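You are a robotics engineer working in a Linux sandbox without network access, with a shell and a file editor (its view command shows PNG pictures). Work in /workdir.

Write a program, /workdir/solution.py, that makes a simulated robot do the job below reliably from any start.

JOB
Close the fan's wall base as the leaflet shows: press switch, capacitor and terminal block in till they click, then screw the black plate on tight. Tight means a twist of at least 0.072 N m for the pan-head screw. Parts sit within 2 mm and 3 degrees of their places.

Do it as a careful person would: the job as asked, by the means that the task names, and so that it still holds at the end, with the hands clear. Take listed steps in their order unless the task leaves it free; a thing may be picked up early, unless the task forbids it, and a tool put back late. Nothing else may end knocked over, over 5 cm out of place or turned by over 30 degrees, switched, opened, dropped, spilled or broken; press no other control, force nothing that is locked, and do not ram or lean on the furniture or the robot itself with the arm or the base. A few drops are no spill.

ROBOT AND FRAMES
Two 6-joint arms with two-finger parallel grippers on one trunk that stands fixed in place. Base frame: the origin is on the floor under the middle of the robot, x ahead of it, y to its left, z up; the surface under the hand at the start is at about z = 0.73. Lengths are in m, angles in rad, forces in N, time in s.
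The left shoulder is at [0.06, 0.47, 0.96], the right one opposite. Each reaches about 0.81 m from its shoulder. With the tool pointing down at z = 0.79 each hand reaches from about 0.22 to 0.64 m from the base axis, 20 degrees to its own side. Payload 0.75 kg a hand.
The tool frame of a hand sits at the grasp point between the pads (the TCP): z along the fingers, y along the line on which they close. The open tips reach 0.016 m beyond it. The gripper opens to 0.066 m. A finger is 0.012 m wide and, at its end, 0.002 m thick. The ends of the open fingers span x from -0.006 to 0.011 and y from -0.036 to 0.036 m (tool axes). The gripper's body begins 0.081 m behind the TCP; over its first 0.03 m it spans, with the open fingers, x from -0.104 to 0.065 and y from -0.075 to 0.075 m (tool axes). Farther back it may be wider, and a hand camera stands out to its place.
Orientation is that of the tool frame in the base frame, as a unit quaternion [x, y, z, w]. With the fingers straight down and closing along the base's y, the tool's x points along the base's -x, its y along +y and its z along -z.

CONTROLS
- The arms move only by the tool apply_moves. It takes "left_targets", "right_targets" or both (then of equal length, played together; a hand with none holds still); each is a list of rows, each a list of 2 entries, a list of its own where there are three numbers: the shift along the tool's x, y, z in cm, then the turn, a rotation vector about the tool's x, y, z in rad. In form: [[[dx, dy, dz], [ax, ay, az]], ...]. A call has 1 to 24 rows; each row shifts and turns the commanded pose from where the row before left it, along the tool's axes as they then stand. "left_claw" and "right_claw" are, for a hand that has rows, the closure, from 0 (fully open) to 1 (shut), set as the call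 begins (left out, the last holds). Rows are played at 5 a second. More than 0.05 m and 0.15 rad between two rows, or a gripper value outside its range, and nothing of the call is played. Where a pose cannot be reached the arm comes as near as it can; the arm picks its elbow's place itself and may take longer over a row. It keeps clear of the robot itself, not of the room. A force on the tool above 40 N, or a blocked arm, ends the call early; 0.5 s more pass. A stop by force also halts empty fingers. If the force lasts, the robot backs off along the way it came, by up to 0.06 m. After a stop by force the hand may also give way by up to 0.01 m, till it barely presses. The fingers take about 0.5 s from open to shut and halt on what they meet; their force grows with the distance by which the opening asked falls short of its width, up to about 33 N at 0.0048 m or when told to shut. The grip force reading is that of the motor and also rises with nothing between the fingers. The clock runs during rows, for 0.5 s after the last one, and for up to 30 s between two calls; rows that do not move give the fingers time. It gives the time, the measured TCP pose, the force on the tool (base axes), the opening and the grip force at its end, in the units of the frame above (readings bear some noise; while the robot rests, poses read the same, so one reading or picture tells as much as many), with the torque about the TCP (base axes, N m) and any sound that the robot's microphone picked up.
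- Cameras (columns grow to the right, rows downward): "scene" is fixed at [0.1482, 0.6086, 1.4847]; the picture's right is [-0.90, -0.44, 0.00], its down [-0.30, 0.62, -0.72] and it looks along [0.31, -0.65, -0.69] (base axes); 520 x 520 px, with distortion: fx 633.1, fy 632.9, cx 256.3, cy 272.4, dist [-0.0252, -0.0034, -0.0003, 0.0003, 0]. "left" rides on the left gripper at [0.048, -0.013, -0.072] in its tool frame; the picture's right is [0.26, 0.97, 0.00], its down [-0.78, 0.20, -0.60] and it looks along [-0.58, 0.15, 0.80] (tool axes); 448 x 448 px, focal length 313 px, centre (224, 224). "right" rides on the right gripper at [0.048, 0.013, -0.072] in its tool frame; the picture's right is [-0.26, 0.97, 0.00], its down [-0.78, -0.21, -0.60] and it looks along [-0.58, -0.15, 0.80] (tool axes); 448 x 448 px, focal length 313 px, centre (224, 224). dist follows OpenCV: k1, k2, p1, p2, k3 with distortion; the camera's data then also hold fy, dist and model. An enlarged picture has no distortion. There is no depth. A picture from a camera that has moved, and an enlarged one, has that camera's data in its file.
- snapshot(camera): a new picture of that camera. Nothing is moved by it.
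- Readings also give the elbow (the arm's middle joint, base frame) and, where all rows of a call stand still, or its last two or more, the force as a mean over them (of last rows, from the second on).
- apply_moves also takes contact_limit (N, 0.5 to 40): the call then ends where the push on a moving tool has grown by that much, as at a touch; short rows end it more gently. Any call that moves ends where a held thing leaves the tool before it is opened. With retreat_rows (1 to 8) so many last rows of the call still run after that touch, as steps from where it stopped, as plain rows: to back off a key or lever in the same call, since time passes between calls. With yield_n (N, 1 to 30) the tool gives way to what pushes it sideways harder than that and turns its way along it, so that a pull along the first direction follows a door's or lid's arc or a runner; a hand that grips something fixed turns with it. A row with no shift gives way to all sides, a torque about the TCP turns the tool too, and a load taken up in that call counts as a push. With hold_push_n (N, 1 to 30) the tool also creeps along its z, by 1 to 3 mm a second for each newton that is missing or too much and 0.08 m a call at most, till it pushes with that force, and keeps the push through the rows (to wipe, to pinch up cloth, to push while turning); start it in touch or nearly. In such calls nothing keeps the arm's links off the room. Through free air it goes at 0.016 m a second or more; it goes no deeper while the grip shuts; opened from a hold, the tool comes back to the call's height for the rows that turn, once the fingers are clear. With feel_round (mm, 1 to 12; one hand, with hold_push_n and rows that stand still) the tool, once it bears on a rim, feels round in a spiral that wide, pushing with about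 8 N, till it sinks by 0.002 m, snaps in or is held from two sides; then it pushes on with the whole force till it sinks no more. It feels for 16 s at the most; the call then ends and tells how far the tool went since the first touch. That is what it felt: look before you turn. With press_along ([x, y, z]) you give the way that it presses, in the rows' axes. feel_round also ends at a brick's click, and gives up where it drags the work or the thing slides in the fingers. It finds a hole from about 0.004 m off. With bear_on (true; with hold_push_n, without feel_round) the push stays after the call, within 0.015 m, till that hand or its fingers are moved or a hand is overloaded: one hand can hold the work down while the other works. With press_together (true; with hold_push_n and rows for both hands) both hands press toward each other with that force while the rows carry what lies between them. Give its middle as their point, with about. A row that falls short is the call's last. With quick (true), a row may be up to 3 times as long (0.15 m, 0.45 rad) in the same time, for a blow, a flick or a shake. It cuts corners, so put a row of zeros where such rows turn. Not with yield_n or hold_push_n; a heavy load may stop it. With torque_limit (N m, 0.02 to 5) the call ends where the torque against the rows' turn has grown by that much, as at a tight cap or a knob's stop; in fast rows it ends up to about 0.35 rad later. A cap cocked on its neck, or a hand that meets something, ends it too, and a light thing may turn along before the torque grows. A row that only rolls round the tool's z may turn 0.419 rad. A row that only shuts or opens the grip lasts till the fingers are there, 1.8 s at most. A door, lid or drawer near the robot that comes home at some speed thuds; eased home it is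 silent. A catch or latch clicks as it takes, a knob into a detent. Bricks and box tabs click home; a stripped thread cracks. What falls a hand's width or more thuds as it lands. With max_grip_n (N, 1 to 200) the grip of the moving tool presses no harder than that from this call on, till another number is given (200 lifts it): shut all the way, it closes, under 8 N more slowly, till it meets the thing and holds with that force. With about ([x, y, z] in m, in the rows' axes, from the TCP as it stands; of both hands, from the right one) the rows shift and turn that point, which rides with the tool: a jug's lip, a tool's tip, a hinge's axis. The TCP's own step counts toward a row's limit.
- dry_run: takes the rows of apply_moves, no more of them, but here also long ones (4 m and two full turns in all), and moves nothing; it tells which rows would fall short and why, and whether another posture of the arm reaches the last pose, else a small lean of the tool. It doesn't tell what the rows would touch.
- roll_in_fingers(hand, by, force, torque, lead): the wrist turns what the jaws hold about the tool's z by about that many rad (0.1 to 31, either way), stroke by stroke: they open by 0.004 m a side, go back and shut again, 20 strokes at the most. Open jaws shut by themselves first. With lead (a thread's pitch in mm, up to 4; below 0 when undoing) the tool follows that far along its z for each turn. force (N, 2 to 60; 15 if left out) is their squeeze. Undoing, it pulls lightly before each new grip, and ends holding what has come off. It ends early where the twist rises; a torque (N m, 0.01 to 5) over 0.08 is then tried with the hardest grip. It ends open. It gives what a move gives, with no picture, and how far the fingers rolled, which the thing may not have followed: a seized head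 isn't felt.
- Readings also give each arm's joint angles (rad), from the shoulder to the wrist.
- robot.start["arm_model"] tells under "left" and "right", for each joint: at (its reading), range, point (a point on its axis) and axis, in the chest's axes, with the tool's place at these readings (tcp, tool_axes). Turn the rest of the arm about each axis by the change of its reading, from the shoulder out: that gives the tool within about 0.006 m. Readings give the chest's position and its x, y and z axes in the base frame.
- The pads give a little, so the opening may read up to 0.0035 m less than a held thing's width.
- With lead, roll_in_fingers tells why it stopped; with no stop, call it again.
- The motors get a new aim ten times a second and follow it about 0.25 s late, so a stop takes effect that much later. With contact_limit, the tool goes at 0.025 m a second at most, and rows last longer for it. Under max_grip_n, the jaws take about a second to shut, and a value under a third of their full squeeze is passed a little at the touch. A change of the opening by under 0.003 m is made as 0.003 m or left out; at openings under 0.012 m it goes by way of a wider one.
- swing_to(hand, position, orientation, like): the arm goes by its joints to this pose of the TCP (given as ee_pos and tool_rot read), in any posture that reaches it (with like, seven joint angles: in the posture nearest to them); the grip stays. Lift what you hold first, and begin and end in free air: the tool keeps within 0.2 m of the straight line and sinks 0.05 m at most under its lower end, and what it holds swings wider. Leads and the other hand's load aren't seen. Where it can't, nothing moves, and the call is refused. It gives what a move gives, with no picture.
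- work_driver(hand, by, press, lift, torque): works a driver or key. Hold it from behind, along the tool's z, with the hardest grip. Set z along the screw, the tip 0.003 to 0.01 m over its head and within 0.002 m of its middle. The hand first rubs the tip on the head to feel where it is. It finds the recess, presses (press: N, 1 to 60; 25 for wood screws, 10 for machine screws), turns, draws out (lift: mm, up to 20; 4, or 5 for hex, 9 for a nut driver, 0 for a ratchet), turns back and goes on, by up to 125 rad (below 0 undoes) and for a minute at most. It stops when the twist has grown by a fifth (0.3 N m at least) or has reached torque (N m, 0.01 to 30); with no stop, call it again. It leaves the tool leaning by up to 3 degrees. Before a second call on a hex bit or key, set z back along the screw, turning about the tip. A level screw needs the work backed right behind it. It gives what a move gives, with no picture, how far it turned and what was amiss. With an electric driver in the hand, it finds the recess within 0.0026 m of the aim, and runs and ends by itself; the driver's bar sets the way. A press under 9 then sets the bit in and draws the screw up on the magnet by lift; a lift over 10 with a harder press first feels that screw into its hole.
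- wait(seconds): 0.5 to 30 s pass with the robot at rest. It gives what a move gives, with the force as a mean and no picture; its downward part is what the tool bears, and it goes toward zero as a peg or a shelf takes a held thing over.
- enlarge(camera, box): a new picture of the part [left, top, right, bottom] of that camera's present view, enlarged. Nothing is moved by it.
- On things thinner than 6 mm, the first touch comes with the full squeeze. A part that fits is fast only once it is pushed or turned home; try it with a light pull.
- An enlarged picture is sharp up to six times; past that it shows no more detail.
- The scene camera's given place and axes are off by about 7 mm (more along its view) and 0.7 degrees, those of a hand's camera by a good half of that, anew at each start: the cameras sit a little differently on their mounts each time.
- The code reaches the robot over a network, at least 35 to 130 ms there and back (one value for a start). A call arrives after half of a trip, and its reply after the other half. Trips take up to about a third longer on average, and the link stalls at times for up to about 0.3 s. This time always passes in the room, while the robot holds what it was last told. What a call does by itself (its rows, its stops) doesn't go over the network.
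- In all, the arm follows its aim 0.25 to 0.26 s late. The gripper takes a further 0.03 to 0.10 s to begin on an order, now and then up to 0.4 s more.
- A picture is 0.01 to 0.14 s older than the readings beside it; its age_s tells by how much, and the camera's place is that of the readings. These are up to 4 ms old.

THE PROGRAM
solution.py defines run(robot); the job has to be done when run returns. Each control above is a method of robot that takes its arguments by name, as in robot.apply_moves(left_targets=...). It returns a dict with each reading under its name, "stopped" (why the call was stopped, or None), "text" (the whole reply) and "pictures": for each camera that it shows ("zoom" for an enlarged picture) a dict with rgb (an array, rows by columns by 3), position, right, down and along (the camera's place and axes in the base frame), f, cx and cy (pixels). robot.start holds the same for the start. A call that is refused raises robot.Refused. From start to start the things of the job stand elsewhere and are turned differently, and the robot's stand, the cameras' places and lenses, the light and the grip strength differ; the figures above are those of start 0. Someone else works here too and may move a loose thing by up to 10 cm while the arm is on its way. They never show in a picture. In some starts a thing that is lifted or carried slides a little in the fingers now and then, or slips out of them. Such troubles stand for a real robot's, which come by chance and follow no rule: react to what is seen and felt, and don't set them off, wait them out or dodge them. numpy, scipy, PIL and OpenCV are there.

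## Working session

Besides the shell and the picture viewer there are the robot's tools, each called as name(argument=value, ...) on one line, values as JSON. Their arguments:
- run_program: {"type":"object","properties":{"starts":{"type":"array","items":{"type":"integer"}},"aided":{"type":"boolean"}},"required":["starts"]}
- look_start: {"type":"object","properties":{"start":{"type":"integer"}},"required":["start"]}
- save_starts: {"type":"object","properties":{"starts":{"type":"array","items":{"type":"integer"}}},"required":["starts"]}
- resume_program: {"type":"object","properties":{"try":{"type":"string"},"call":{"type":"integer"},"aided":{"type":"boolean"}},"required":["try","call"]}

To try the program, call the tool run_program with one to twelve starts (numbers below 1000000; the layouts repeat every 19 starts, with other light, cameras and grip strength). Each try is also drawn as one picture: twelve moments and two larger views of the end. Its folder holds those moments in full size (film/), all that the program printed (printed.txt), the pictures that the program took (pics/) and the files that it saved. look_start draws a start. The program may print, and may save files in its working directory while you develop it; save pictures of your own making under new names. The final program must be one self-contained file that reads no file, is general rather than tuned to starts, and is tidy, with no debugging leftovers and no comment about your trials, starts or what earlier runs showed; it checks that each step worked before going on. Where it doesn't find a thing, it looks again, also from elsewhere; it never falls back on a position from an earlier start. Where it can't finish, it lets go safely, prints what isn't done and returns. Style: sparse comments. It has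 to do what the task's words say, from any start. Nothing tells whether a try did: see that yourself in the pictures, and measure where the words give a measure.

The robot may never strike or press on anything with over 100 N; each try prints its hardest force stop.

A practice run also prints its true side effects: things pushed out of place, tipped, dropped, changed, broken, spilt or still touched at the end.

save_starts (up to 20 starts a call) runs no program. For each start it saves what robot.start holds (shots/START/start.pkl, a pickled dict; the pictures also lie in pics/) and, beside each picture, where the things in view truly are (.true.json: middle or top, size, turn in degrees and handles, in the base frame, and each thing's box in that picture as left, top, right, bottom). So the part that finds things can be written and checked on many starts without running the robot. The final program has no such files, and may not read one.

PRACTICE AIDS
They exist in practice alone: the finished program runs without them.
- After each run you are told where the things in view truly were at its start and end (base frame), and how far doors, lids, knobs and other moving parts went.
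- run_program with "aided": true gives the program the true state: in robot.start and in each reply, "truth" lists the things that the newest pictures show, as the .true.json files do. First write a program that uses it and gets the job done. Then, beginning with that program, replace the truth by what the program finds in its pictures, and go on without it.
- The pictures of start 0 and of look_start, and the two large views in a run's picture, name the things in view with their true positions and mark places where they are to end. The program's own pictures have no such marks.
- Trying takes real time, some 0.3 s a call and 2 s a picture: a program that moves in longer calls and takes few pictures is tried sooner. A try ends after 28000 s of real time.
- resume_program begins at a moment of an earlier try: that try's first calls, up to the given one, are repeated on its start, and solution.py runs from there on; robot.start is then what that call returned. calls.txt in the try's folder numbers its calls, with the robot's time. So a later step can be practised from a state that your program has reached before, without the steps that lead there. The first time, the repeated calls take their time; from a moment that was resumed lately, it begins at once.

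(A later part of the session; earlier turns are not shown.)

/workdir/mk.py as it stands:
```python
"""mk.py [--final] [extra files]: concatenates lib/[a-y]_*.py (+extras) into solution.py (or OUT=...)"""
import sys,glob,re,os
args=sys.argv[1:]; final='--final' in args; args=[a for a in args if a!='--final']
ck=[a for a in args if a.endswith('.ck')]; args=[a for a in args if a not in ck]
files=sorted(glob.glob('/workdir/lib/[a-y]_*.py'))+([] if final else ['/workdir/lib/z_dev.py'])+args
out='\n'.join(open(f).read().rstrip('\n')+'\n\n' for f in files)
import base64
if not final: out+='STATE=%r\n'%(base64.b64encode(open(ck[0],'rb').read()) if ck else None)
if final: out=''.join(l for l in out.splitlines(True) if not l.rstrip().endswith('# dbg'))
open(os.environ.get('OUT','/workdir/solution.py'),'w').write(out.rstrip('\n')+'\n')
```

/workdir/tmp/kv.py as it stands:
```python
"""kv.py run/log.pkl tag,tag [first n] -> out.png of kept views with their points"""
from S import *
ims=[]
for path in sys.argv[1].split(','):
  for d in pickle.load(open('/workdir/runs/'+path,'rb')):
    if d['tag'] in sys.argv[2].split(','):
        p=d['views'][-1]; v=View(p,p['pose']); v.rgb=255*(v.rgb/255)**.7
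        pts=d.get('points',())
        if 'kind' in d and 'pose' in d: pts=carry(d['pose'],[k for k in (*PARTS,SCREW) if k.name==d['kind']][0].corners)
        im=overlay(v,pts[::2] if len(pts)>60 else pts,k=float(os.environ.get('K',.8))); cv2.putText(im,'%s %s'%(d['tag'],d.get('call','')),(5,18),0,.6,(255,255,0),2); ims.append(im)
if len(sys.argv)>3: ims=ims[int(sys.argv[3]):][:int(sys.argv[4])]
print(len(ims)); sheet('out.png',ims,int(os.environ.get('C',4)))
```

```bash
cd /workdir; for s in 0 4 5 8 9 12 15; do echo "== $s"; grep -a "^side\|dip\|since the first\|TROUBLE\|STEP [789]\|STEP 10\|^floor\|force" runs/057_start$s/out.txt | awk '/STEP 7/{f=1} f' | cut -c1-150 | sed 's/the left tool went since the first touch/went/; s/stopped in row 6 (left hand)//; s/; the commanded.*//' ; done | head -330
```

```text
== 0
=== STEP 7 fastening screw 1 call 520 time 839.5
side [-2.15 -2.92 10.02] believed [ 0.08 -1.37 12.03] [ 0.01 -0.02  1.  ] share 0.63
   dip from [-0.41 -0.18  1.18]
  [589 apply_moves t=979] went: [-0.0019, -0.0013, -0.0017]
   dip [-2.03 -2.27 -7.91]
floor left 0.625 head over it 5.117 1.621 2.85
=== STEP 8 fastening screw 2 call 791 time 1264.8
side [ 2.06 -4.98 12.36] believed [ 0.47 -0.32 12.97] [-0.03 -0.    1.  ] share 0.62
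   dip from [0.09 0.13 1.33]
  [835 apply_moves t=1353] went: [-0.0029, 0.003, -0.0077] / : it sank and bears again
   dip [ 0.55 -0.49 -7.46]
floor left 0.616 head over it 5.108 -2.675 0.125
=== STEP 9 fastening screw 3 call 1044 time 1651.3
side [ 2.51 -6.26 11.33] believed [ 0.91 -1.04 12.79] [-0.01 -0.03  1.  ] share 0.56
   dip from [ 0.14 -0.31  1.73]
  [1132 apply_moves t=1830] went: [0.0015, -0.0003, -0.0008]
   dip [ 1.13 -1.77 -7.02]
floor right 1.549 head over it 5.048 -2.85 -1.239
=== STEP 10 fastening screw 4 call 1345 time 2131.3
side [ 2.52 -1.86  9.75] believed [ 0.56 -0.74 12.17] [ 0.01 -0.03  1.  ] share 0.61
   dip from [ 1.06 -0.85  4.37]
  [1433 apply_moves t=2287] went: [-0.0008, 0.0007, -0.0082] / : the force on the tool
felt : the force on the tool passed its limit at 40 N (the readings are from after the stop)
   dip [ 0.8 -1.1 -8.5]
floor right 1.149 head over it 3.951 0.137 2.85
== 4
=== STEP 7 fastening screw 1 call 680 time 1216.0
TROUBLE fastening screw 1 : the fingers do not get round the screw call 698 
TROUBLE fastening screw 1 : the fingers do not get round the screw call 728 
side [-1.48  0.81  9.91] believed [-0.56  0.66 10.56] [ 0.01 -0.06  1.  ] share 0.67
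   dip from [-0.28 -0.25  1.57]
  [827 apply_moves t=1513] went: [0.0024, 0.0017, -0.0025]
   dip [ 3.17  0.32 -6.2 ]
TROUBLE fastening screw 1 : a screw's head cannot be seen call 844 
side [4.45 7.03 6.25] believed [-0.4   0.41 11.8 ] [-0.05 -0.2   0.98] share 0.56
side [-3.76 -6.25 15.87] believed [-0.85 -0.56 11.81] [0.04 0.15 0.99] share 0.58
side [4.18 5.12 6.68] believed [ 0.07 -0.65 11.15] [-0.05  0.01  1.  ] share 0.64
   dip from [ 0.54 -0.95  2.67]
  [999 apply_moves t=1802] went: [-0.0048, 0.0008, -0.0079] / : it sank and bears agai
   dip [-4.99  0.33 -5.54]
  [1002 apply_moves t=1821] went: [0.0, 0.0, -0.0005]
   dip [-3.57 -1.3  -5.8 ]
side [-4.26 -1.14 13.27] believed [1.07 0.37 9.96] [-0.04 -0.02  1.  ] share 0.63
   dip from [-0.15  0.63  1.9 ]
  [1024 apply_moves t=1878] went: [0.0004, -0.0004, -0.0008]
   dip [ 1.87 -0.77 -2.97]
  [1027 apply_moves t=1897] went: [-0.0011, -0.0008, -0.0002]
   dip [ 2.35 -4.19 -3.24]
side [ 5.29 -3.56 11.71] believed [-0.06 -0.64 10.4 ] [0.01 0.02 1.  ] share 0.52
   dip from [ 0.57 -0.11  2.36]
  [1049 apply_moves t=1949] went: [0.001, 0.0003, -0.0043]
   dip [ 2.07 -0.58 -2.  ]
side [-4.41 -2.35 14.57] believed [ 1.11 -0.53 10.7 ] [-0.01 -0.09  1.  ] share 0.60
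   dip from [ 0.05 -0.24  1.95]
  [1068 apply_moves t=1981] went: [0.0012, -0.0007, -0.006] / : it sank and bears agai
   dip [ 1.78 -1.7  -4.23]
  [1071 apply_moves t=1999] went: [0.0003, -0.0002, -0.0003]
   dip [ 3.36 -2.88 -4.1 ]
TROUBLE fastening screw 1 : the screw does not go into its hole call 1074 
side [-0.85  2.22  9.79] believed [-0.09  0.83 10.07] [-0.1  -0.09  0.99] share 0.59
   dip from [0.4  0.36 0.92]
  [1153 apply_moves t=2158] went: [-0.0001, 0.0037, -0.0002]
   dip [ 1.58  2.4  -6.09]
floor left 0.332 head over it 4.92 1.599 2.85
=== STEP 8 fastening screw 2 call 1341 time 2441.6
TROUBLE fastening screw 2 : the fingers do not get round the screw call 1358 
side [-0.42  2.61 13.13] believed [ 0.13  1.27 12.18] [ 0.01 -0.02  1.  ] share 0.62
   dip from [ 0.32 -0.27  1.39]
  [1402 apply_moves t=2575] went: [-0.003, -0.0004, -0.0004]
   dip [-1.31 -1.37 -5.57]
  [1405 apply_moves t=2594] went: [0.0004, -0.0001, -0.0001]
   dip [ 0.09 -2.31 -5.36]
side [ 2.27  2.97 11.08] believed [ 1.03  0.79 10.69] [-0.04 -0.09  0.99] share 0.59
   dip from [-0.62 -0.2   0.88]
  [1422 apply_moves t=2639] went: [-0.0007, 0.0017, -0.0004]
   dip [ 0.65 -0.94 -0.19]
side [ 0.22 -1.66 11.29] believed [ 0.37 -1.3  11.15] [-0.12 -0.04  0.99] share 0.63
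   dip from [ 0.26 -0.83  1.85]
  [1447 apply_moves t=2699] went: [0.0007, -0.0004, -0.0007]
   dip [ 4.68 -4.05 -0.37]
side [-2.15  1.44 11.66] believed [-0.89  0.51 10.68] [-0.12 -0.1   0.99] share 0.67
side [-0.43 -0.38  9.79] believed [-1.31 -0.66 10.28] [0.02 0.02 1.  ] share 0.64
   dip from [0.03 0.27 0.88]
  [1479 apply_moves t=2779] went: [-0.0011, 0.0006, -0.0003]
   dip [-0.27  0.13 -3.26]
  [1482 apply_moves t=2798] went: [-0.0002, 0.0, -0.0002]
   dip [ 0.28 -1.54 -3.21]
side [-0.09  0.09 11.35] believed [ 0.42 -0.81 11.55] [-0.06  0.03  1.  ] share 0.65
   dip from [ 0.35 -0.18 -0.27]
  [1503 apply_moves t=2849] went: [-0.0013, 0.001, -0.0002]
   dip [ 0.29 -0.46 -3.11]
  [1506 apply_moves t=2868] went: [0.0007, 0.0, -0.0003]
   dip [ 2.17 -1.82 -3.36]
TROUBLE fastening screw 2 : the screw does not go into its hole call 1509 
side [ 0.85 -0.23  9.15] believed [ 1.23  0.23 11.09] [-0.04 -0.01  1.  ] share 0.63
   dip from [-0.24 -0.49  1.92]
  [1632 apply_moves t=3103] went: [-0.0035, 0.0026, -0.0075] / : it sank and bears aga
   dip [-1.37  0.8  -7.67]
floor left 1.385 head over it 5.026 -2.683 0.117
=== STEP 9 fastening screw 3 call 1800 time 3357.4
side [-0.98 -0.94 10.73] believed [-0.5  -0.47 11.07] [-0.   -0.02  1.  ] share 0.65
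   dip from [1.73 0.54 1.93]
  [1888 apply_moves t=3530] went: [-0.0014, 0.0013, -0.0004]
   dip [ 2.32 -0.56  0.31]
side [1.36 2.79 9.99] believed [ 0.62  1.39 10.18] [-0.06 -0.05  1.  ] share 0.64
   dip from [0.3  0.   2.08]
  [1905 apply_moves t=3576] went: [0.0002, -0.0001, -0.0003]
   dip [ 1.87 -0.28 -7.2 ]
floor right 1.179 head over it 4.957 -2.85 -1.341
=== STEP 10 fastening screw 4 call 2123 time 3895.0
side [-2.05  1.9  10.21] believed [-1.06 -1.03 11.45] [-0.03 -0.02  1.  ] share 0.54
   dip from [-0.46 -0.34  1.67]
  [2195 apply_moves t=4038] went: [0.0002, -0.0012, -0.003] / : it sank and bears agai
   dip [ 1.59 -2.85 -6.78]
floor right 1.213 head over it 5.027 0.035 2.835
== 5
=== STEP 7 fastening screw 1 call 554 time 933.5
TROUBLE fastening screw 1 : the fingers did not close on the screw call 582 
side [-1.45  0.91 10.69] believed [-0.39  0.83 12.47] [-0.03 -0.03  1.  ] share 0.72
   dip from [0.36 0.03 1.76]
  [671 apply_moves t=1164] went: [0.0012, -0.0005, -0.0011]
   dip [ 3.86 -3.74 -0.52]
side [ 2.42  1.3  11.71] believed [ 1.63  0.14 10.93] [-0.04 -0.02  1.  ] share 0.67
   dip from [-0.16  0.01  1.61]
  [688 apply_moves t=1206] went: [0.002, 0.0012, -0.0037]
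   dip [ 1.74 -0.42 -7.36]
floor left 0.615 head over it 5.225 1.623 2.85
=== STEP 8 fastening screw 2 call 876 time 1478.0
side [-0.42  0.14 12.04] believed [ 0.36  0.12 13.21] [-0.07 -0.03  1.  ] share 0.63
   dip from [-0.32 -0.37  2.14]
  [935 apply_moves t=1579] went: [-0.0029, 0.0025, -0.0067] / : it sank and bears agai
   dip [ 0.05 -0.07 -5.75]
  [938 apply_moves t=1597] went: [0.0001, 0.0001, -0.0003]
   dip [ 0.92 -0.87 -5.94]
side [ 0.74 -0.39 10.01] believed [ 0.81 -0.49  9.92] [-0.05  0.01  1.  ] share 0.66
   dip from [0.41 0.55 1.53]
  [960 apply_moves t=1649] went: [0.0003, -0.0003, -0.0003]
   dip [ 1.4  -1.39 -5.48]
  [963 apply_moves t=1668] went: [0.0002, 0.0, -0.0002]
   dip [ 1.91 -2.27 -5.64]
side [-1.91  0.52 10.22] believed [-1.16 -1.05 10.18] [-0.07 -0.    1.  ] share 0.66
   dip from [-0.29  0.16  0.51]
  [979 apply_moves t=1707] went: [0.0001, -0.0002, -0.0003]
   dip [ 0.64 -0.7  -5.29]
  [982 apply_moves t=1726] went: [0.0004, 0.0002, -0.0005]
   dip [ 1.81 -1.29 -4.9 ]
side [ 0.73  0.67 10.16] believed [ 0.84 -1.06  9.98] [-0.09 -0.05  0.99] share 0.58
   dip from [ 0.06 -0.12  1.69]
  [998 apply_moves t=1768] went: [0.0004, 0.0001, -0.0014]
   dip [ 0.57 -1.13 -4.62]
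  [1001 apply_moves t=1787] went: [-0.0007, 0.0009, -0.0003]
   dip [ 0.09 -1.36 -4.47]
side [ 0.28  0.68 12.55] believed [ 0.38 -1.41 12.01] [-0.09 -0.14  0.99] share 0.59
side [ 0.38  0.15 12.6 ] believed [-0.06 -0.26 12.66] [-0.05 -0.06  1.  ] share 0.59
  [1027 apply_moves t=1832] stopped in row 5 (left hand): the force on the tool passed its limit at 47 N (the readings are from after the stop); the c
TROUBLE fastening screw 2 : a move was stopped: stopped in row 5 (left hand): the force on the tool passed its limit at 47 N (the readings are from af
side [-1.45 -0.63  9.57] believed [-0.38  0.29 12.4 ] [-0.04 -0.04  1.  ] share 0.60
   dip from [0.23 0.51 1.71]
  [1091 apply_moves t=1965] went: [-0.0004, 0.0, -0.0008]
   dip [ 0.93  0.05 -7.35]
floor left 0.95 head over it 5.184 -2.667 0.133
=== STEP 9 fastening screw 3 call 1270 time 2223.8
side [ 1.3  -0.59 10.81] believed [ 0.59  0.24 11.34] [ 0.02 -0.07  1.  ] share 0.55
   dip from [0.19 0.02 2.44]
  [1331 apply_moves t=2360] went: [0.0003, -0.0029, -0.0011]
   dip [ 1.41 -4.59 -7.18]
floor right 1.662 head over it 4.801 -2.85 -1.351
=== STEP 10 fastening screw 4 call 1533 time 2651.6
side [ 1.74  4.89 12.71] believed [ 0.92  0.32 13.16] [-0.03 -0.14  0.99] share 0.50
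side [ 0.76 -0.07 12.53] believed [ 1.1   0.29 12.91] [-0.    0.08  1.  ] share 0.51
   dip from [ 0.3  -0.01  2.04]
  [1589 apply_moves t=2771] went: [-0.0018, 0.0024, -0.0004]
   dip [-0.34  2.21 -7.42]
floor right 0.873 head over it 4.711 0.026 2.826
== 8
=== STEP 7 fastening screw 1 call 497 time 833.7
side [-2.4  -0.6  11.34] believed [-1.21 -0.32 12.13] [ 0.03 -0.    1.  ] share 0.84
   dip from [ 0.07 -0.12  1.85]
  [588 apply_moves t=1003] went: [-0.0043, 0.0026, -0.0077] / : it sank and bears agai
   dip [-0.87 -0.57 -7.21]
floor left 0.862 head over it 5.122 1.51 2.85
TROUBLE fastening screw 1 : a screw's head cannot be seen call 643 
floor left 1.039 head over it 4.821 1.599 2.85
=== STEP 8 fastening screw 2 call 829 time 1365.5
side [-2.1  -2.59  7.03] believed [-1.22  0.46 10.  ] [-0.07  0.01  1.  ] share 0.72
   dip from [0.24 0.64 1.38]
  [902 apply_moves t=1505] went: [-0.0012, 0.0006, -0.0039]
   dip [ 0.63 -0.53 -7.53]
floor left 1.352 head over it 5.12 -2.701 0.099
=== STEP 9 fastening screw 3 call 1089 time 1767.9
side [ 1.97 -3.25  9.69] believed [-0.08  0.   10.23] [-0.01 -0.01  1.  ] share 0.67
   dip from [-0.23  0.1   1.18]
  [1132 apply_moves t=1866] went: [-0.0002, 0.0003, -0.0003]
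   dip [ 0.47  0.22 -5.97]
  [1135 apply_moves t=1885] went: [0.0005, -0.0007, -0.0003]
   dip [ 2.18 -1.76 -5.99]
side [-1.94  1.13 11.37] believed [-0.98  0.24 11.57] [-0.    0.04  1.  ] share 0.79
   dip from [0.39 0.01 1.07]
  [1152 apply_moves t=1932] went: [-0.0003, 0.0024, -0.0005]
   dip [ 0.69  1.02 -5.7 ]
  [1155 apply_moves t=1951] went: [0.0006, -0.001, -0.0003]
   dip [ 1.82 -1.34 -5.41]
side [-0.04 -0.03 11.58] believed [ 0.95  0.23 11.22] [0.   0.07 1.  ] share 0.81
   dip from [ 0.13 -0.3   0.59]
  [1172 apply_moves t=1995] went: [-0.0015, 0.0025, -0.0006]
   dip [-0.44  0.62 -5.01]
  [1175 apply_moves t=2014] went: [0.0004, 0.0001, 0.0003]
   dip [ 0.75 -1.11 -4.06]
side [-0.01  1.12 11.03] believed [ 0.63 -0.41 10.9 ] [0.06 0.04 1.  ] share 0.68
   dip from [0.5  0.41 1.84]
  [1190 apply_moves t=2051] went: [-0.002, 0.0038, 0.0] / : it sank and bears again, o
   dip [-1.32  3.07 -3.89]
  [1193 apply_moves t=2070] went: [0.0005, 0.0028, 0.0007]
   dip [ 0.43  4.36 -2.69]
side [ 1.28 -3.4  12.27] believed [ 0.79  0.73 12.02] [-0.02  0.19  0.98] share 0.79
side [ 0.93 -0.09 13.62] believed [ 0.79 -0.27 13.28] [-0.01  0.02  1.  ] share 0.82
   dip from [ 0.1  -0.32  1.96]
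  [1219 apply_moves t=2136] went: [-0.001, 0.0, -0.001]
   dip [ 0.35 -1.88 -5.04]
  [1222 apply_moves t=2154] went: [0.0004, -0.0006, 0.0007]
   dip [ 1.38 -4.76 -3.92]
TROUBLE fastening screw 3 : the screw does not go into its hole call 1225 
side [ 1.06 -1.15 11.4 ] believed [ 0.2  -0.64 10.11] [-0.07 -0.1   0.99] share 0.60
   dip from [-0.06  0.2   1.47]
  [1315 apply_moves t=2322] went: [-0.0018, 0.0026, -0.0065] / : it sank and bears aga
   dip [ 0.3 -0.9 -5.9]
  [1318 apply_moves t=2340] went: [0.0002, -0.0002, 0.0]
   dip [ 0.93 -1.77 -5.55]
side [-0.43  0.32  8.47] believed [-0.11  0.76  8.22] [0.   0.05 1.  ] share 0.69
   dip from [0.19 0.02 1.52]
  [1334 apply_moves t=2385] went: [-0.0004, 0.0024, -0.0001]
   dip [ 0.8  -1.   -4.84]
  [1337 apply_moves t=2404] went: [0.0001, -0.0001, -0.0001]
   dip [ 1.7  -2.85 -4.85]
side [-0.58  2.32 10.45] believed [ 0.45  0.04 10.93] [-0.03  0.05  1.  ] share 0.78
   dip from [-0.13 -0.01  1.39]
  [1357 apply_moves t=2440] went: [0.0002, 0.0003, -0.0048] / : it sank and bears agai
   dip [ 1.79 -2.27 -3.94]
  [1360 apply_moves t=2459] went: [0.0002, -0.0001, -0.0002]
   dip [ 2.74 -4.48 -4.82]
side [-0.69  6.13 10.  ] believed [0.92 0.43 9.31] [ 0.01 -0.29  0.96] share 0.80
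side [ 0.77  0.45 12.69] believed [ 0.14 -0.13 12.41] [-0.07 -0.14  0.99] share 0.61
side [ 0.81 -1.31 12.07] believed [ 0.81 -1.   12.22] [-0.06  0.04  1.  ] share 0.62
   dip from [-0.   -0.21  1.86]
  [1401 apply_moves t=2555] went: [-0.0048, 0.007, -0.0044]
   dip [-1.54  2.56 -3.45]
  [1404 apply_moves t=2574] went: [-0.0005, 0.0005, 0.0006]
   dip [-0.72  1.3  -3.81]
TROUBLE fastening screw 3 : the screw does not go into its hole call 1407 
side [ 0.36 -0.45 12.82] believed [ 0.42 -0.12 12.71] [-0.01 -0.08  1.  ] share 0.69
   dip from [ 0.15 -0.39  1.92]
  [1465 apply_moves t=2704] went: [0.0037, -0.0005, -0.0005]
   dip [ 5.53 -4.16  0.55]
side [-0.06  0.17 12.65] believed [ 0.04  0.11 12.61] [-0.   -0.03  1.  ] share 0.74
   dip from [ 1.14 -0.58  2.41]
  [1488 apply_moves t=2750] went: [-0.0034, 0.0003, -0.0061] / : it sank and bears aga
   dip [-0.64 -3.52 -5.32]
  [1491 apply_moves t=2769] went: [0.0003, 0.0005, -0.0003]
   dip [ 1.69 -5.92 -5.36]
side [ 0.21  5.86 10.72] believed [0.32 0.15 8.6 ] [-0.04 -0.36  0.93] share 0.73
side [ 0.91  0.25 10.01] believed [ 0.67 -0.35 10.75] [-0.02 -0.02  1.  ] share 0.70
  [1520 apply_moves t=2818] stopped in row 5 (left hand): the force on the tool passed its limit at 47 N (the readings are from after the stop); the c
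TROUBLE fastening screw 3 : a move was stopped: stopped in row 5 (left hand): the force on the tool passed its limit at 47 N (the readings are from af
side [ 0.36 -1.5  10.18] believed [-0.49 -0.78 11.63] [ 0.01 -0.04  1.  ] share 0.76
   dip from [-0.23  0.24  0.58]
  [1607 apply_moves t=2997] went: [-0.0002, 0.0006, -0.0004]
   dip [ 0.15  0.44 -7.18]
floor right 0.659 head over it 5.506 -2.85 -1.322
=== STEP 10 fastening screw 4 call 1798 time 3277.7
side [ 2.09  0.52 10.46] believed [ 0.72 -0.09 11.68] [ 0.01 -0.13  0.99] share 0.74
   dip from [-0.6  0.6  0.1]
  [1888 apply_moves t=3453] went: [-0.0008, 0.0009, -0.0011]
   dip [ 0.58 -1.72 -0.41]
side [-0.71 -1.17 11.76] believed [-0.19 -0.31 11.33] [ 0.02 -0.03  1.  ] share 0.76
   dip from [0.13 0.21 1.38]
  [1907 apply_moves t=3501] went: [-0.0003, 0.0009, -0.0004]
   dip [ 0.57  0.81 -5.83]
  [1910 apply_moves t=3520] went: [0.0026, 0.0027, -0.0002]
   dip [ 4.15  1.66 -5.3 ]
side [-0.8  -3.11 12.26] believed [ 1.47  0.02 12.08] [0.01 0.02 1.  ] share 0.77
   dip from [-0.05  0.51  1.23]
  [1933 apply_moves t=3571] went: [-0.0001, 0.0019, -0.0018] / : the held thing left t
TROUBLE fastening screw 4 : the screw has slipped call 1934 
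side [ 0.7  -0.78  9.55] believed [ 0.31  0.24 10.74] [-0.05 -0.06  1.  ] share 0.69
   dip from [-0.03  0.18  1.39]
  [2032 apply_moves t=3742] went: [-0.0053, 0.0071, -0.0082] / : it sank and bears aga
   dip [-3.05  3.71 -7.11]
floor right 0.027 head over it 5.393 0.057 2.85
== 9
=== STEP 7 fastening screw 1 call 562 time 950.1
side [-3.85 -3.49  7.69] believed [ 0.57 -0.69 10.7 ] [ 0.03 -0.04  1.  ] share 0.72
   dip from [-0.09 -0.37  2.23]
  [640 apply_moves t=1103] went: [-0.0002, -0.0001, -0.0009]
   dip [-0.12 -1.32 -7.79]
floor left 0.963 head over it 5.262 1.608 2.85
=== STEP 8 fastening screw 2 call 835 time 1386.8
side [-5.09 -4.6   7.14] believed [-1.63  0.25 10.1 ] [ 0.   -0.04  1.  ] share 0.59
   dip from [0.27 0.38 1.05]
  [912 apply_moves t=1544] went: [-0.003, 0.0013, -0.0007]
   dip [-2.75  0.53 -7.29]
floor left 1.11 head over it 4.735 -2.683 0.117
=== STEP 9 fastening screw 3 call 1092 time 1803.4
TROUBLE fastening screw 3 : a hole in the plate cannot be seen call 1135 
side [ 2.59 -1.76  9.76] believed [-0.75 -1.03 10.85] [-0.09 -0.04  1.  ] share 0.70
   dip from [-0.19  1.23 -3.64]
  [1202 apply_moves t=2024] went: [-0.0005, -0.0006, -0.0004]
   dip [ 1.37 -0.44 -7.77]
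floor right 1.208 head over it 5.032 -2.85 -1.403
=== STEP 10 fastening screw 4 call 1404 time 2319.9
side [1.14 1.97 8.49] believed [-0.58 -0.71 11.26] [-0.03 -0.    1.  ] share 0.61
   dip from [-0.26 -0.21  1.79]
  [1445 apply_moves t=2411] went: [0.0011, 0.0, -0.0039] / : it sank and bears again, 
   dip [ 0.8  -1.54 -7.31]
floor right 0.715 head over it 4.338 -0.027 2.773
== 12
=== STEP 7 fastening screw 1 call 492 time 852.7
side [-1.69 -1.82 11.67] believed [-0.75  0.11 13.06] [ 0. -0.  1.] share 0.61
   dip from [ 0.08 -0.5   2.01]
  [557 apply_moves t=983] went: [0.0005, -0.0003, -0.0001]
   dip [ 0.33 -1.82 -6.89]
floor left 1.476 head over it 4.748 1.64 2.85
=== STEP 8 fastening screw 2 call 742 time 1238.8
side [ 0.06 -2.28  9.43] believed [ 0.72  0.09 13.03] [-0.01 -0.02  1.  ] share 0.64
   dip from [ 0.51 -0.07  1.65]
  [814 apply_moves t=1397] went: [-0.0007, 0.0016, -0.004]
   dip [ 0.32  0.78 -7.98]
floor left 0.839 head over it 4.831 -2.647 0.153
=== STEP 9 fastening screw 3 call 985 time 1639.7
side [-0.54 -2.99 10.31] believed [-0.63 -0.46 13.36] [ 0.03 -0.06  1.  ] share 0.62
```

```bash
cd /workdir; OUT=tmp/S.py python mk.py >/dev/null; cd tmp; K=.6 C=6 python kv.py 057_start5/log08.pkl,057_start8/log09.pkl in 0 30
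```

```text
30
```

View /workdir/tmp/out.png

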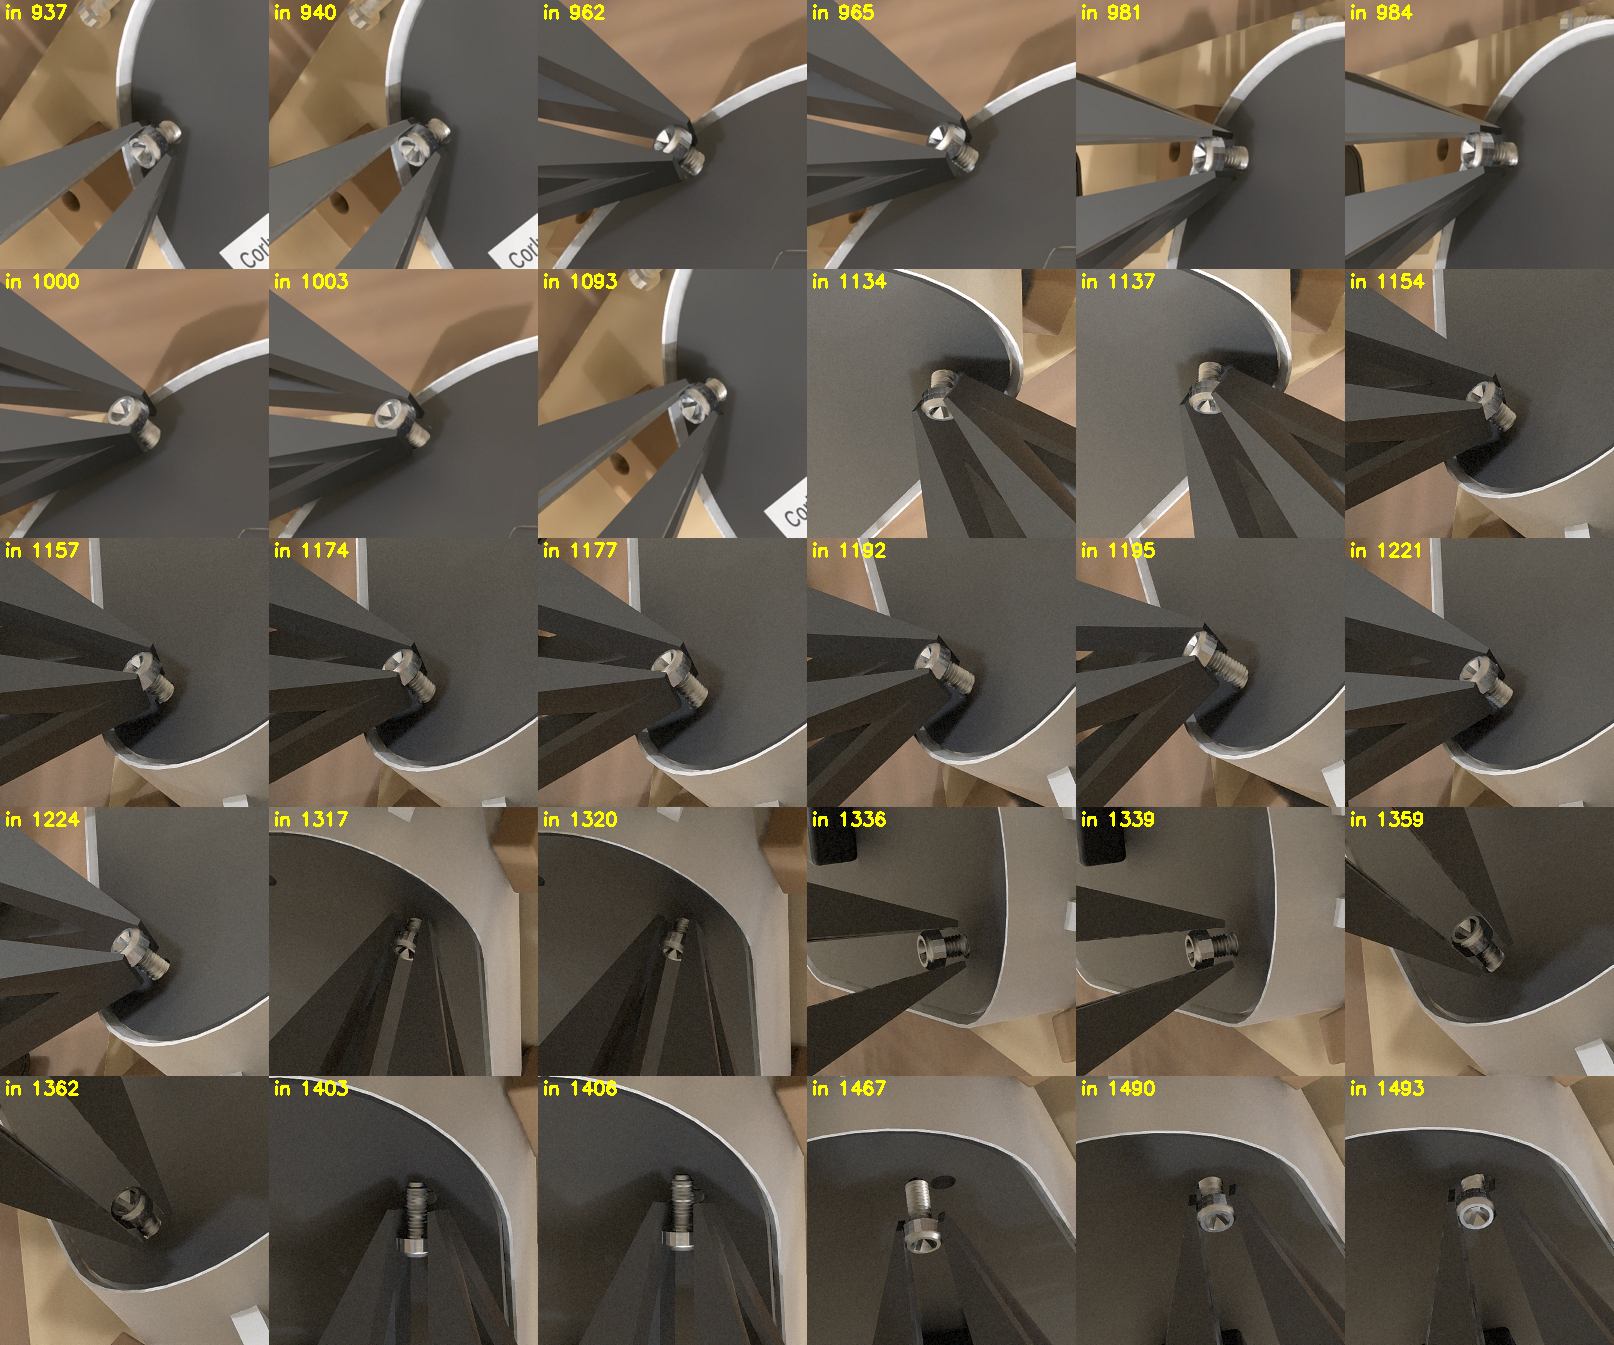

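```bash
cd /workdir; ls runs/057_start8/pics | head -8; ls runs/057_start8/pics | wc -l; ls runs/057_start8/pics | grep -c true; sed -n 1130,1138p runs/057_start8/calls.txt | cut -c1-200; cat lib/d_types.py
```

```text
000_left.json
000_left.png
000_right.json
000_right.png
000_scene.json
000_scene.png
006_right.json
006_right.png
816
0
1130 1847.2 s apply_moves
1131 1848.4 s apply_moves
1132 1866.2 s apply_moves
1133 1867.0 s swing_to
1134 1867.1 s enlarge
1135 1884.9 s apply_moves
1136 1885.7 s swing_to
1137 1885.7 s enlarge
1138 1887.5 s apply_moves
BITE = 1.5 * MM


def turn(v):
    return frame(R=rot(v))


def grips_round(axis, across, width, spots):
    """Tool poses that close along an axis with the fingertips at the spots, from all sides; each with its width."""
    return [(frame(spot, rot(axis * a) @ np.c_[np.cross(way * axis, across), way * axis, across]) @ frame(BITE * Z - TIP), width)
            for spot in spots for way in (1, -1) for a in np.arange(0, 360, 5) * DEG]


class Kind:
    """A sort of small thing. Its frame lies in its middle, z up as it is fitted, y along the housing."""

    def __init__(self, name, solids, tones, pitch):
        self.name, self.solids, self.tones, self.pitch = name, solids, tones, pitch
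        self.corners = np.vstack(solids)
        self.size = norm(self.corners).max()

    def set_grips(self, grips):
        self.grips, self.widths = (np.array(column) for column in zip(*grips))
        self.fitting = abs(self.grips[:, 2, 1]) < 0.5

    def edges(self, view, T, spacing=1.5):
        return list(zip(self.tones, silhouette(view, T, self.solids, spacing * self.pitch * view.scale(T[:3, 3]))))

    def refine(self, views, T, spread=spread_of(2 * MM, 0.15), widest=None, sunk=0.0):
        """Fit a pose to the views, but for what lies below the level that the thing is sunk in."""
        def edges(view, T):
            return [(tone, E[carry(T, E[:, :3])[:, 2] > sunk]) for tone, E in self.edges(view, T)]

        return fit(edges, views, T, spread, np.geomspace(widest or 3 * self.pitch, 0.8 * self.pitch, 7))

    def search_in_fingers(self, views, T, tool, spread):
        """The pose of a held thing that may have slid or turned between the pads, and how well it fits."""
        pivot = moved(tool, tool[:3, :3] @ TIP)
        poses = [pivot @ turn(Y * a) @ inv(pivot) @ T for a in np.array([0, *np.outer(range(7, 60, 7), (1, -1)).ravel()]) * DEG]
        ranked = match(views, self.rough, poses, 1.6 * self.size, np.full(3, 5 * MM), self.pitch)
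        T, _, share = max((self.refine(views, pose, spread) for _, pose in ranked[:3]), key=lambda result: result[2])
        return T, share

    def search(self, views, centre, window):
        """The best pose near a place, and how well it meets the views' edges."""
        poses = [moved(T, centre) for T in self.attitudes]
        ranked = match(views, self.rough, poses, 1.15 * self.reach, window, self.pitch)
        fits = [self.refine(views, self.right_way_up(views, T)[0]) for _, T in ranked[:5]]
        T, _, share = max(fits, key=lambda result: result[2])
        return T, share


class Part(Kind):
    give = 0.0

    def __init__(self, name, half, tone, hue, solids, marks, seat, turns=2, clasps=(0, 1, 2)):
        super().__init__(name, solids, [tone] * len(solids), MM)
        self.half, self.hue, self.marks = np.array(half) * MM, hue, marks
        self.body, self.reach, self.ends = box(*[(-h, h) for h in half]), norm(self.half), 1.4 * self.half[1] - 15.4 * MM
        self.seat = frame(np.array([0, seat, SEAT_FLOOR + half[2]]) * MM)
        self.spins = [turn(Z * 2 * np.pi * i / turns) for i in range(turns)]
        sides = [turn(X * np.pi / 2), turn(Y * np.pi / 2)][:4 // turns]
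        leans = [np.eye(4)] + [turn(heading(a) * tilt) for tilt in (0.3, 0.6) for a in np.arange(0, 6.2, 0.3 / tilt)]
        self.attitudes = [turn(Z * yaw) @ lean @ rest for rest in [np.eye(4), *sides] for lean in leans
                          for yaw in np.arange(0, 180, 9) * DEG]
        self.rests = [(T, T) for T in sides + [np.eye(4)] * (turns == 2)]
        self.set_grips([grip for i in clasps for grip in grips_round(*np.eye(3)[[i, i - 2]], 2 * self.half[i], self.spots(i))])

    def spots(self, axis):
        room = np.clip(self.half - 6 * MM, 0, 6 * MM) * (np.arange(3) != axis)
        return np.unique(np.vstack([np.diag(room), -np.diag(room), 0 * room]), axis=0)

    def at_rest(self, T):
        k = abs(T[2, :3]).argmax()
        return np.eye(3)[k] * np.sign(T[2, k])

    def hints(self, view, scale, covered):
        """Pixels where it may lie."""
        tones = ("grey", "dark") if self.tones[0] == "dark" else self.tones[:1]
        return np.vstack([blobs(view, tone, 7 * MM * scale, covered)[:4] for tone in tones])

    def likeness(self, view, T):
        """Above 1 where the inside of its outline has its colour."""
        return view.coloured([carry(T, self.body)], *self.hue) / 0.3

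    def rough(self, view, T):
        return [(self.tones[0], *silhouette(view, T, [self.body], 3 * MM * view.scale(T[:3, 3])))]

    def right_way_up(self, views, T):
        """Of a pose and its upturned twin, the one whose marks show more detail; and by how much."""
        scores = []
        for pose in (T, T @ turn(X * np.pi)):
            score = 0.0
            for view in views:
                eye = carry(inv(pose), view.pose[:3, 3])
                for normal, points in self.marks:
                    facing, places = unit(eye - points.mean(0)) @ normal, carry(pose, points)
                    if facing > 0.3:
                        score += facing * np.mean((view.detail(places) - 0.08) * view.shows(view.project(places)))
            scores.append(score)
        return (T if scores[0] > scores[1] else T @ turn(X * np.pi)), abs(scores[0] - scores[1])


class Screw(Kind):
    give, hue = 2 * MM, (0.5, 1.3)

    def __init__(self):
        head = np.vstack([drum(4.5, (3.8, 6.4)), drum(3.4, (8,))])
        super().__init__("screw", [head, np.vstack([drum(2.35, (3.8, -7.2)), drum(1.75, (-8.2,))])], ["any"] * 2, 0.45 * MM)
        self.reach = self.size
        self.spins = [turn(Z * a) for a in np.arange(0, 360, 15) * DEG]
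        self.attitudes = [turn(Z * yaw) @ turn(X * tilt) for tilt in np.array([10, 30, 48, 63, 78, 93, 108, 124, 145, 175]) * DEG
                          for yaw in np.arange(0, 2 * np.pi, 9 * DEG / np.sin(tilt))]
        self.rests = [(turn(X * tilt * DEG), turn(X * 78 * DEG)) for tilt in (78, 100, 120)]
        self.set_grips(grips_round(X, Y, 9 * MM, [Z * 5 * MM]))

    def at_rest(self, T):
        return -Z if T[2, 2] < -0.9 else unit(T[2, :3] * (1, 1, 0)) * np.sin(78 * DEG) + Z * np.cos(78 * DEG)

    def hints(self, view, scale, covered):
        return specks(view, 2.5 * MM * scale, covered)[:8]

    def likeness(self, view, T):
        """Above 1 where the inside of its outline is grey and glitters."""
        points = carry(T, np.outer(np.arange(-6, 7), Z * MM))
        glitter = np.percentile(view.detail(points) * view.shows(view.project(points)), 30)
        return min(glitter / 0.2, view.coloured([carry(T, corners) for corners in self.solids], *self.hue) / 0.65)

    def rough(self, view, T):
        return self.edges(view, T, 3)

    def right_way_up(self, views, T):
        """The pose, spun so that its x lies level."""
        return T @ turn(Z * np.arctan2(-T[2, 0], T[2, 1])), np.inf


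def on_both_faces(x, ys, zs):
    return [(side * X, box((side * x,), ys, zs)) for side in (-1, 1)]


SWITCH = Part("switch", (16.8, 16.8, 9.8), "dark", (0.64, 1.35),
              [box((-16.8, 16.8), (-16.8, 16.8), (-9.8, 9.8)), drum(12, (9.8, 13)), drum(3, (-9.8, -27.5), n=12)],
              [(Z, drum(12.5, (11,), n=16)), *((heading(a), drum(3, (-19, -23, -27), n=4)) for a in np.arange(4) * np.pi / 2)],
              60.5, turns=4, clasps=(0, 1))
SWITCH.tones[2] = "any"
CAPACITOR = Part("capacitor", (6.9, 17.9, 11.9), "yellow", (0, 0.38), [box((-6.9, 6.9), (-17.9, 17.9), (-11.9, 11.9))],
                 on_both_faces(7, range(-13, 14, 2), (5.5, 7.5)), 6)
TERMINAL = Part("terminal block", (8, 20, 11), "blue", (1.5, 9),
                [box((-8, 8), (-20, 20), (-11, 6)), *(box((-8, 8), (y - 1, y + 1), (6, 11)) for y in (-19, -6.3, 6.3, 19))],
                [(Z, box((-3, 0, 3), range(-16, 17, 2), (8,))), *on_both_faces(8, range(-16, 17, 2), (6, 7.5))], -48)
SCREW = Screw()
PARTS = SWITCH, CAPACITOR, TERMINAL
PLAINEST_FIRST = CAPACITOR, TERMINAL, SWITCH, SCREW


class Thing:
    def __init__(self, kind, pose, plain=np.inf):
        self.kind, self.pose, self.plain = kind, pose, plain

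    @property
    def place(self):
        return self.pose[:3, 3]

    def solids(self):
        return [carry(self.pose, corners) for corners in self.kind.solids]

    def covers(self, place):
        v, corners = carry(inv(self.pose), place), self.kind.corners
        return (v > corners.min(0) - 2 * MM).all() and (v < corners.max(0) + 2 * MM).all()
```

```bash
cd /workdir/tmp; K=.6 C=6 python kv.py 057_start4/log07.pkl,057_start4/log08.pkl,057_start4/log09.pkl,057_start3/log.pkl in 0 30
```

```text
22
```

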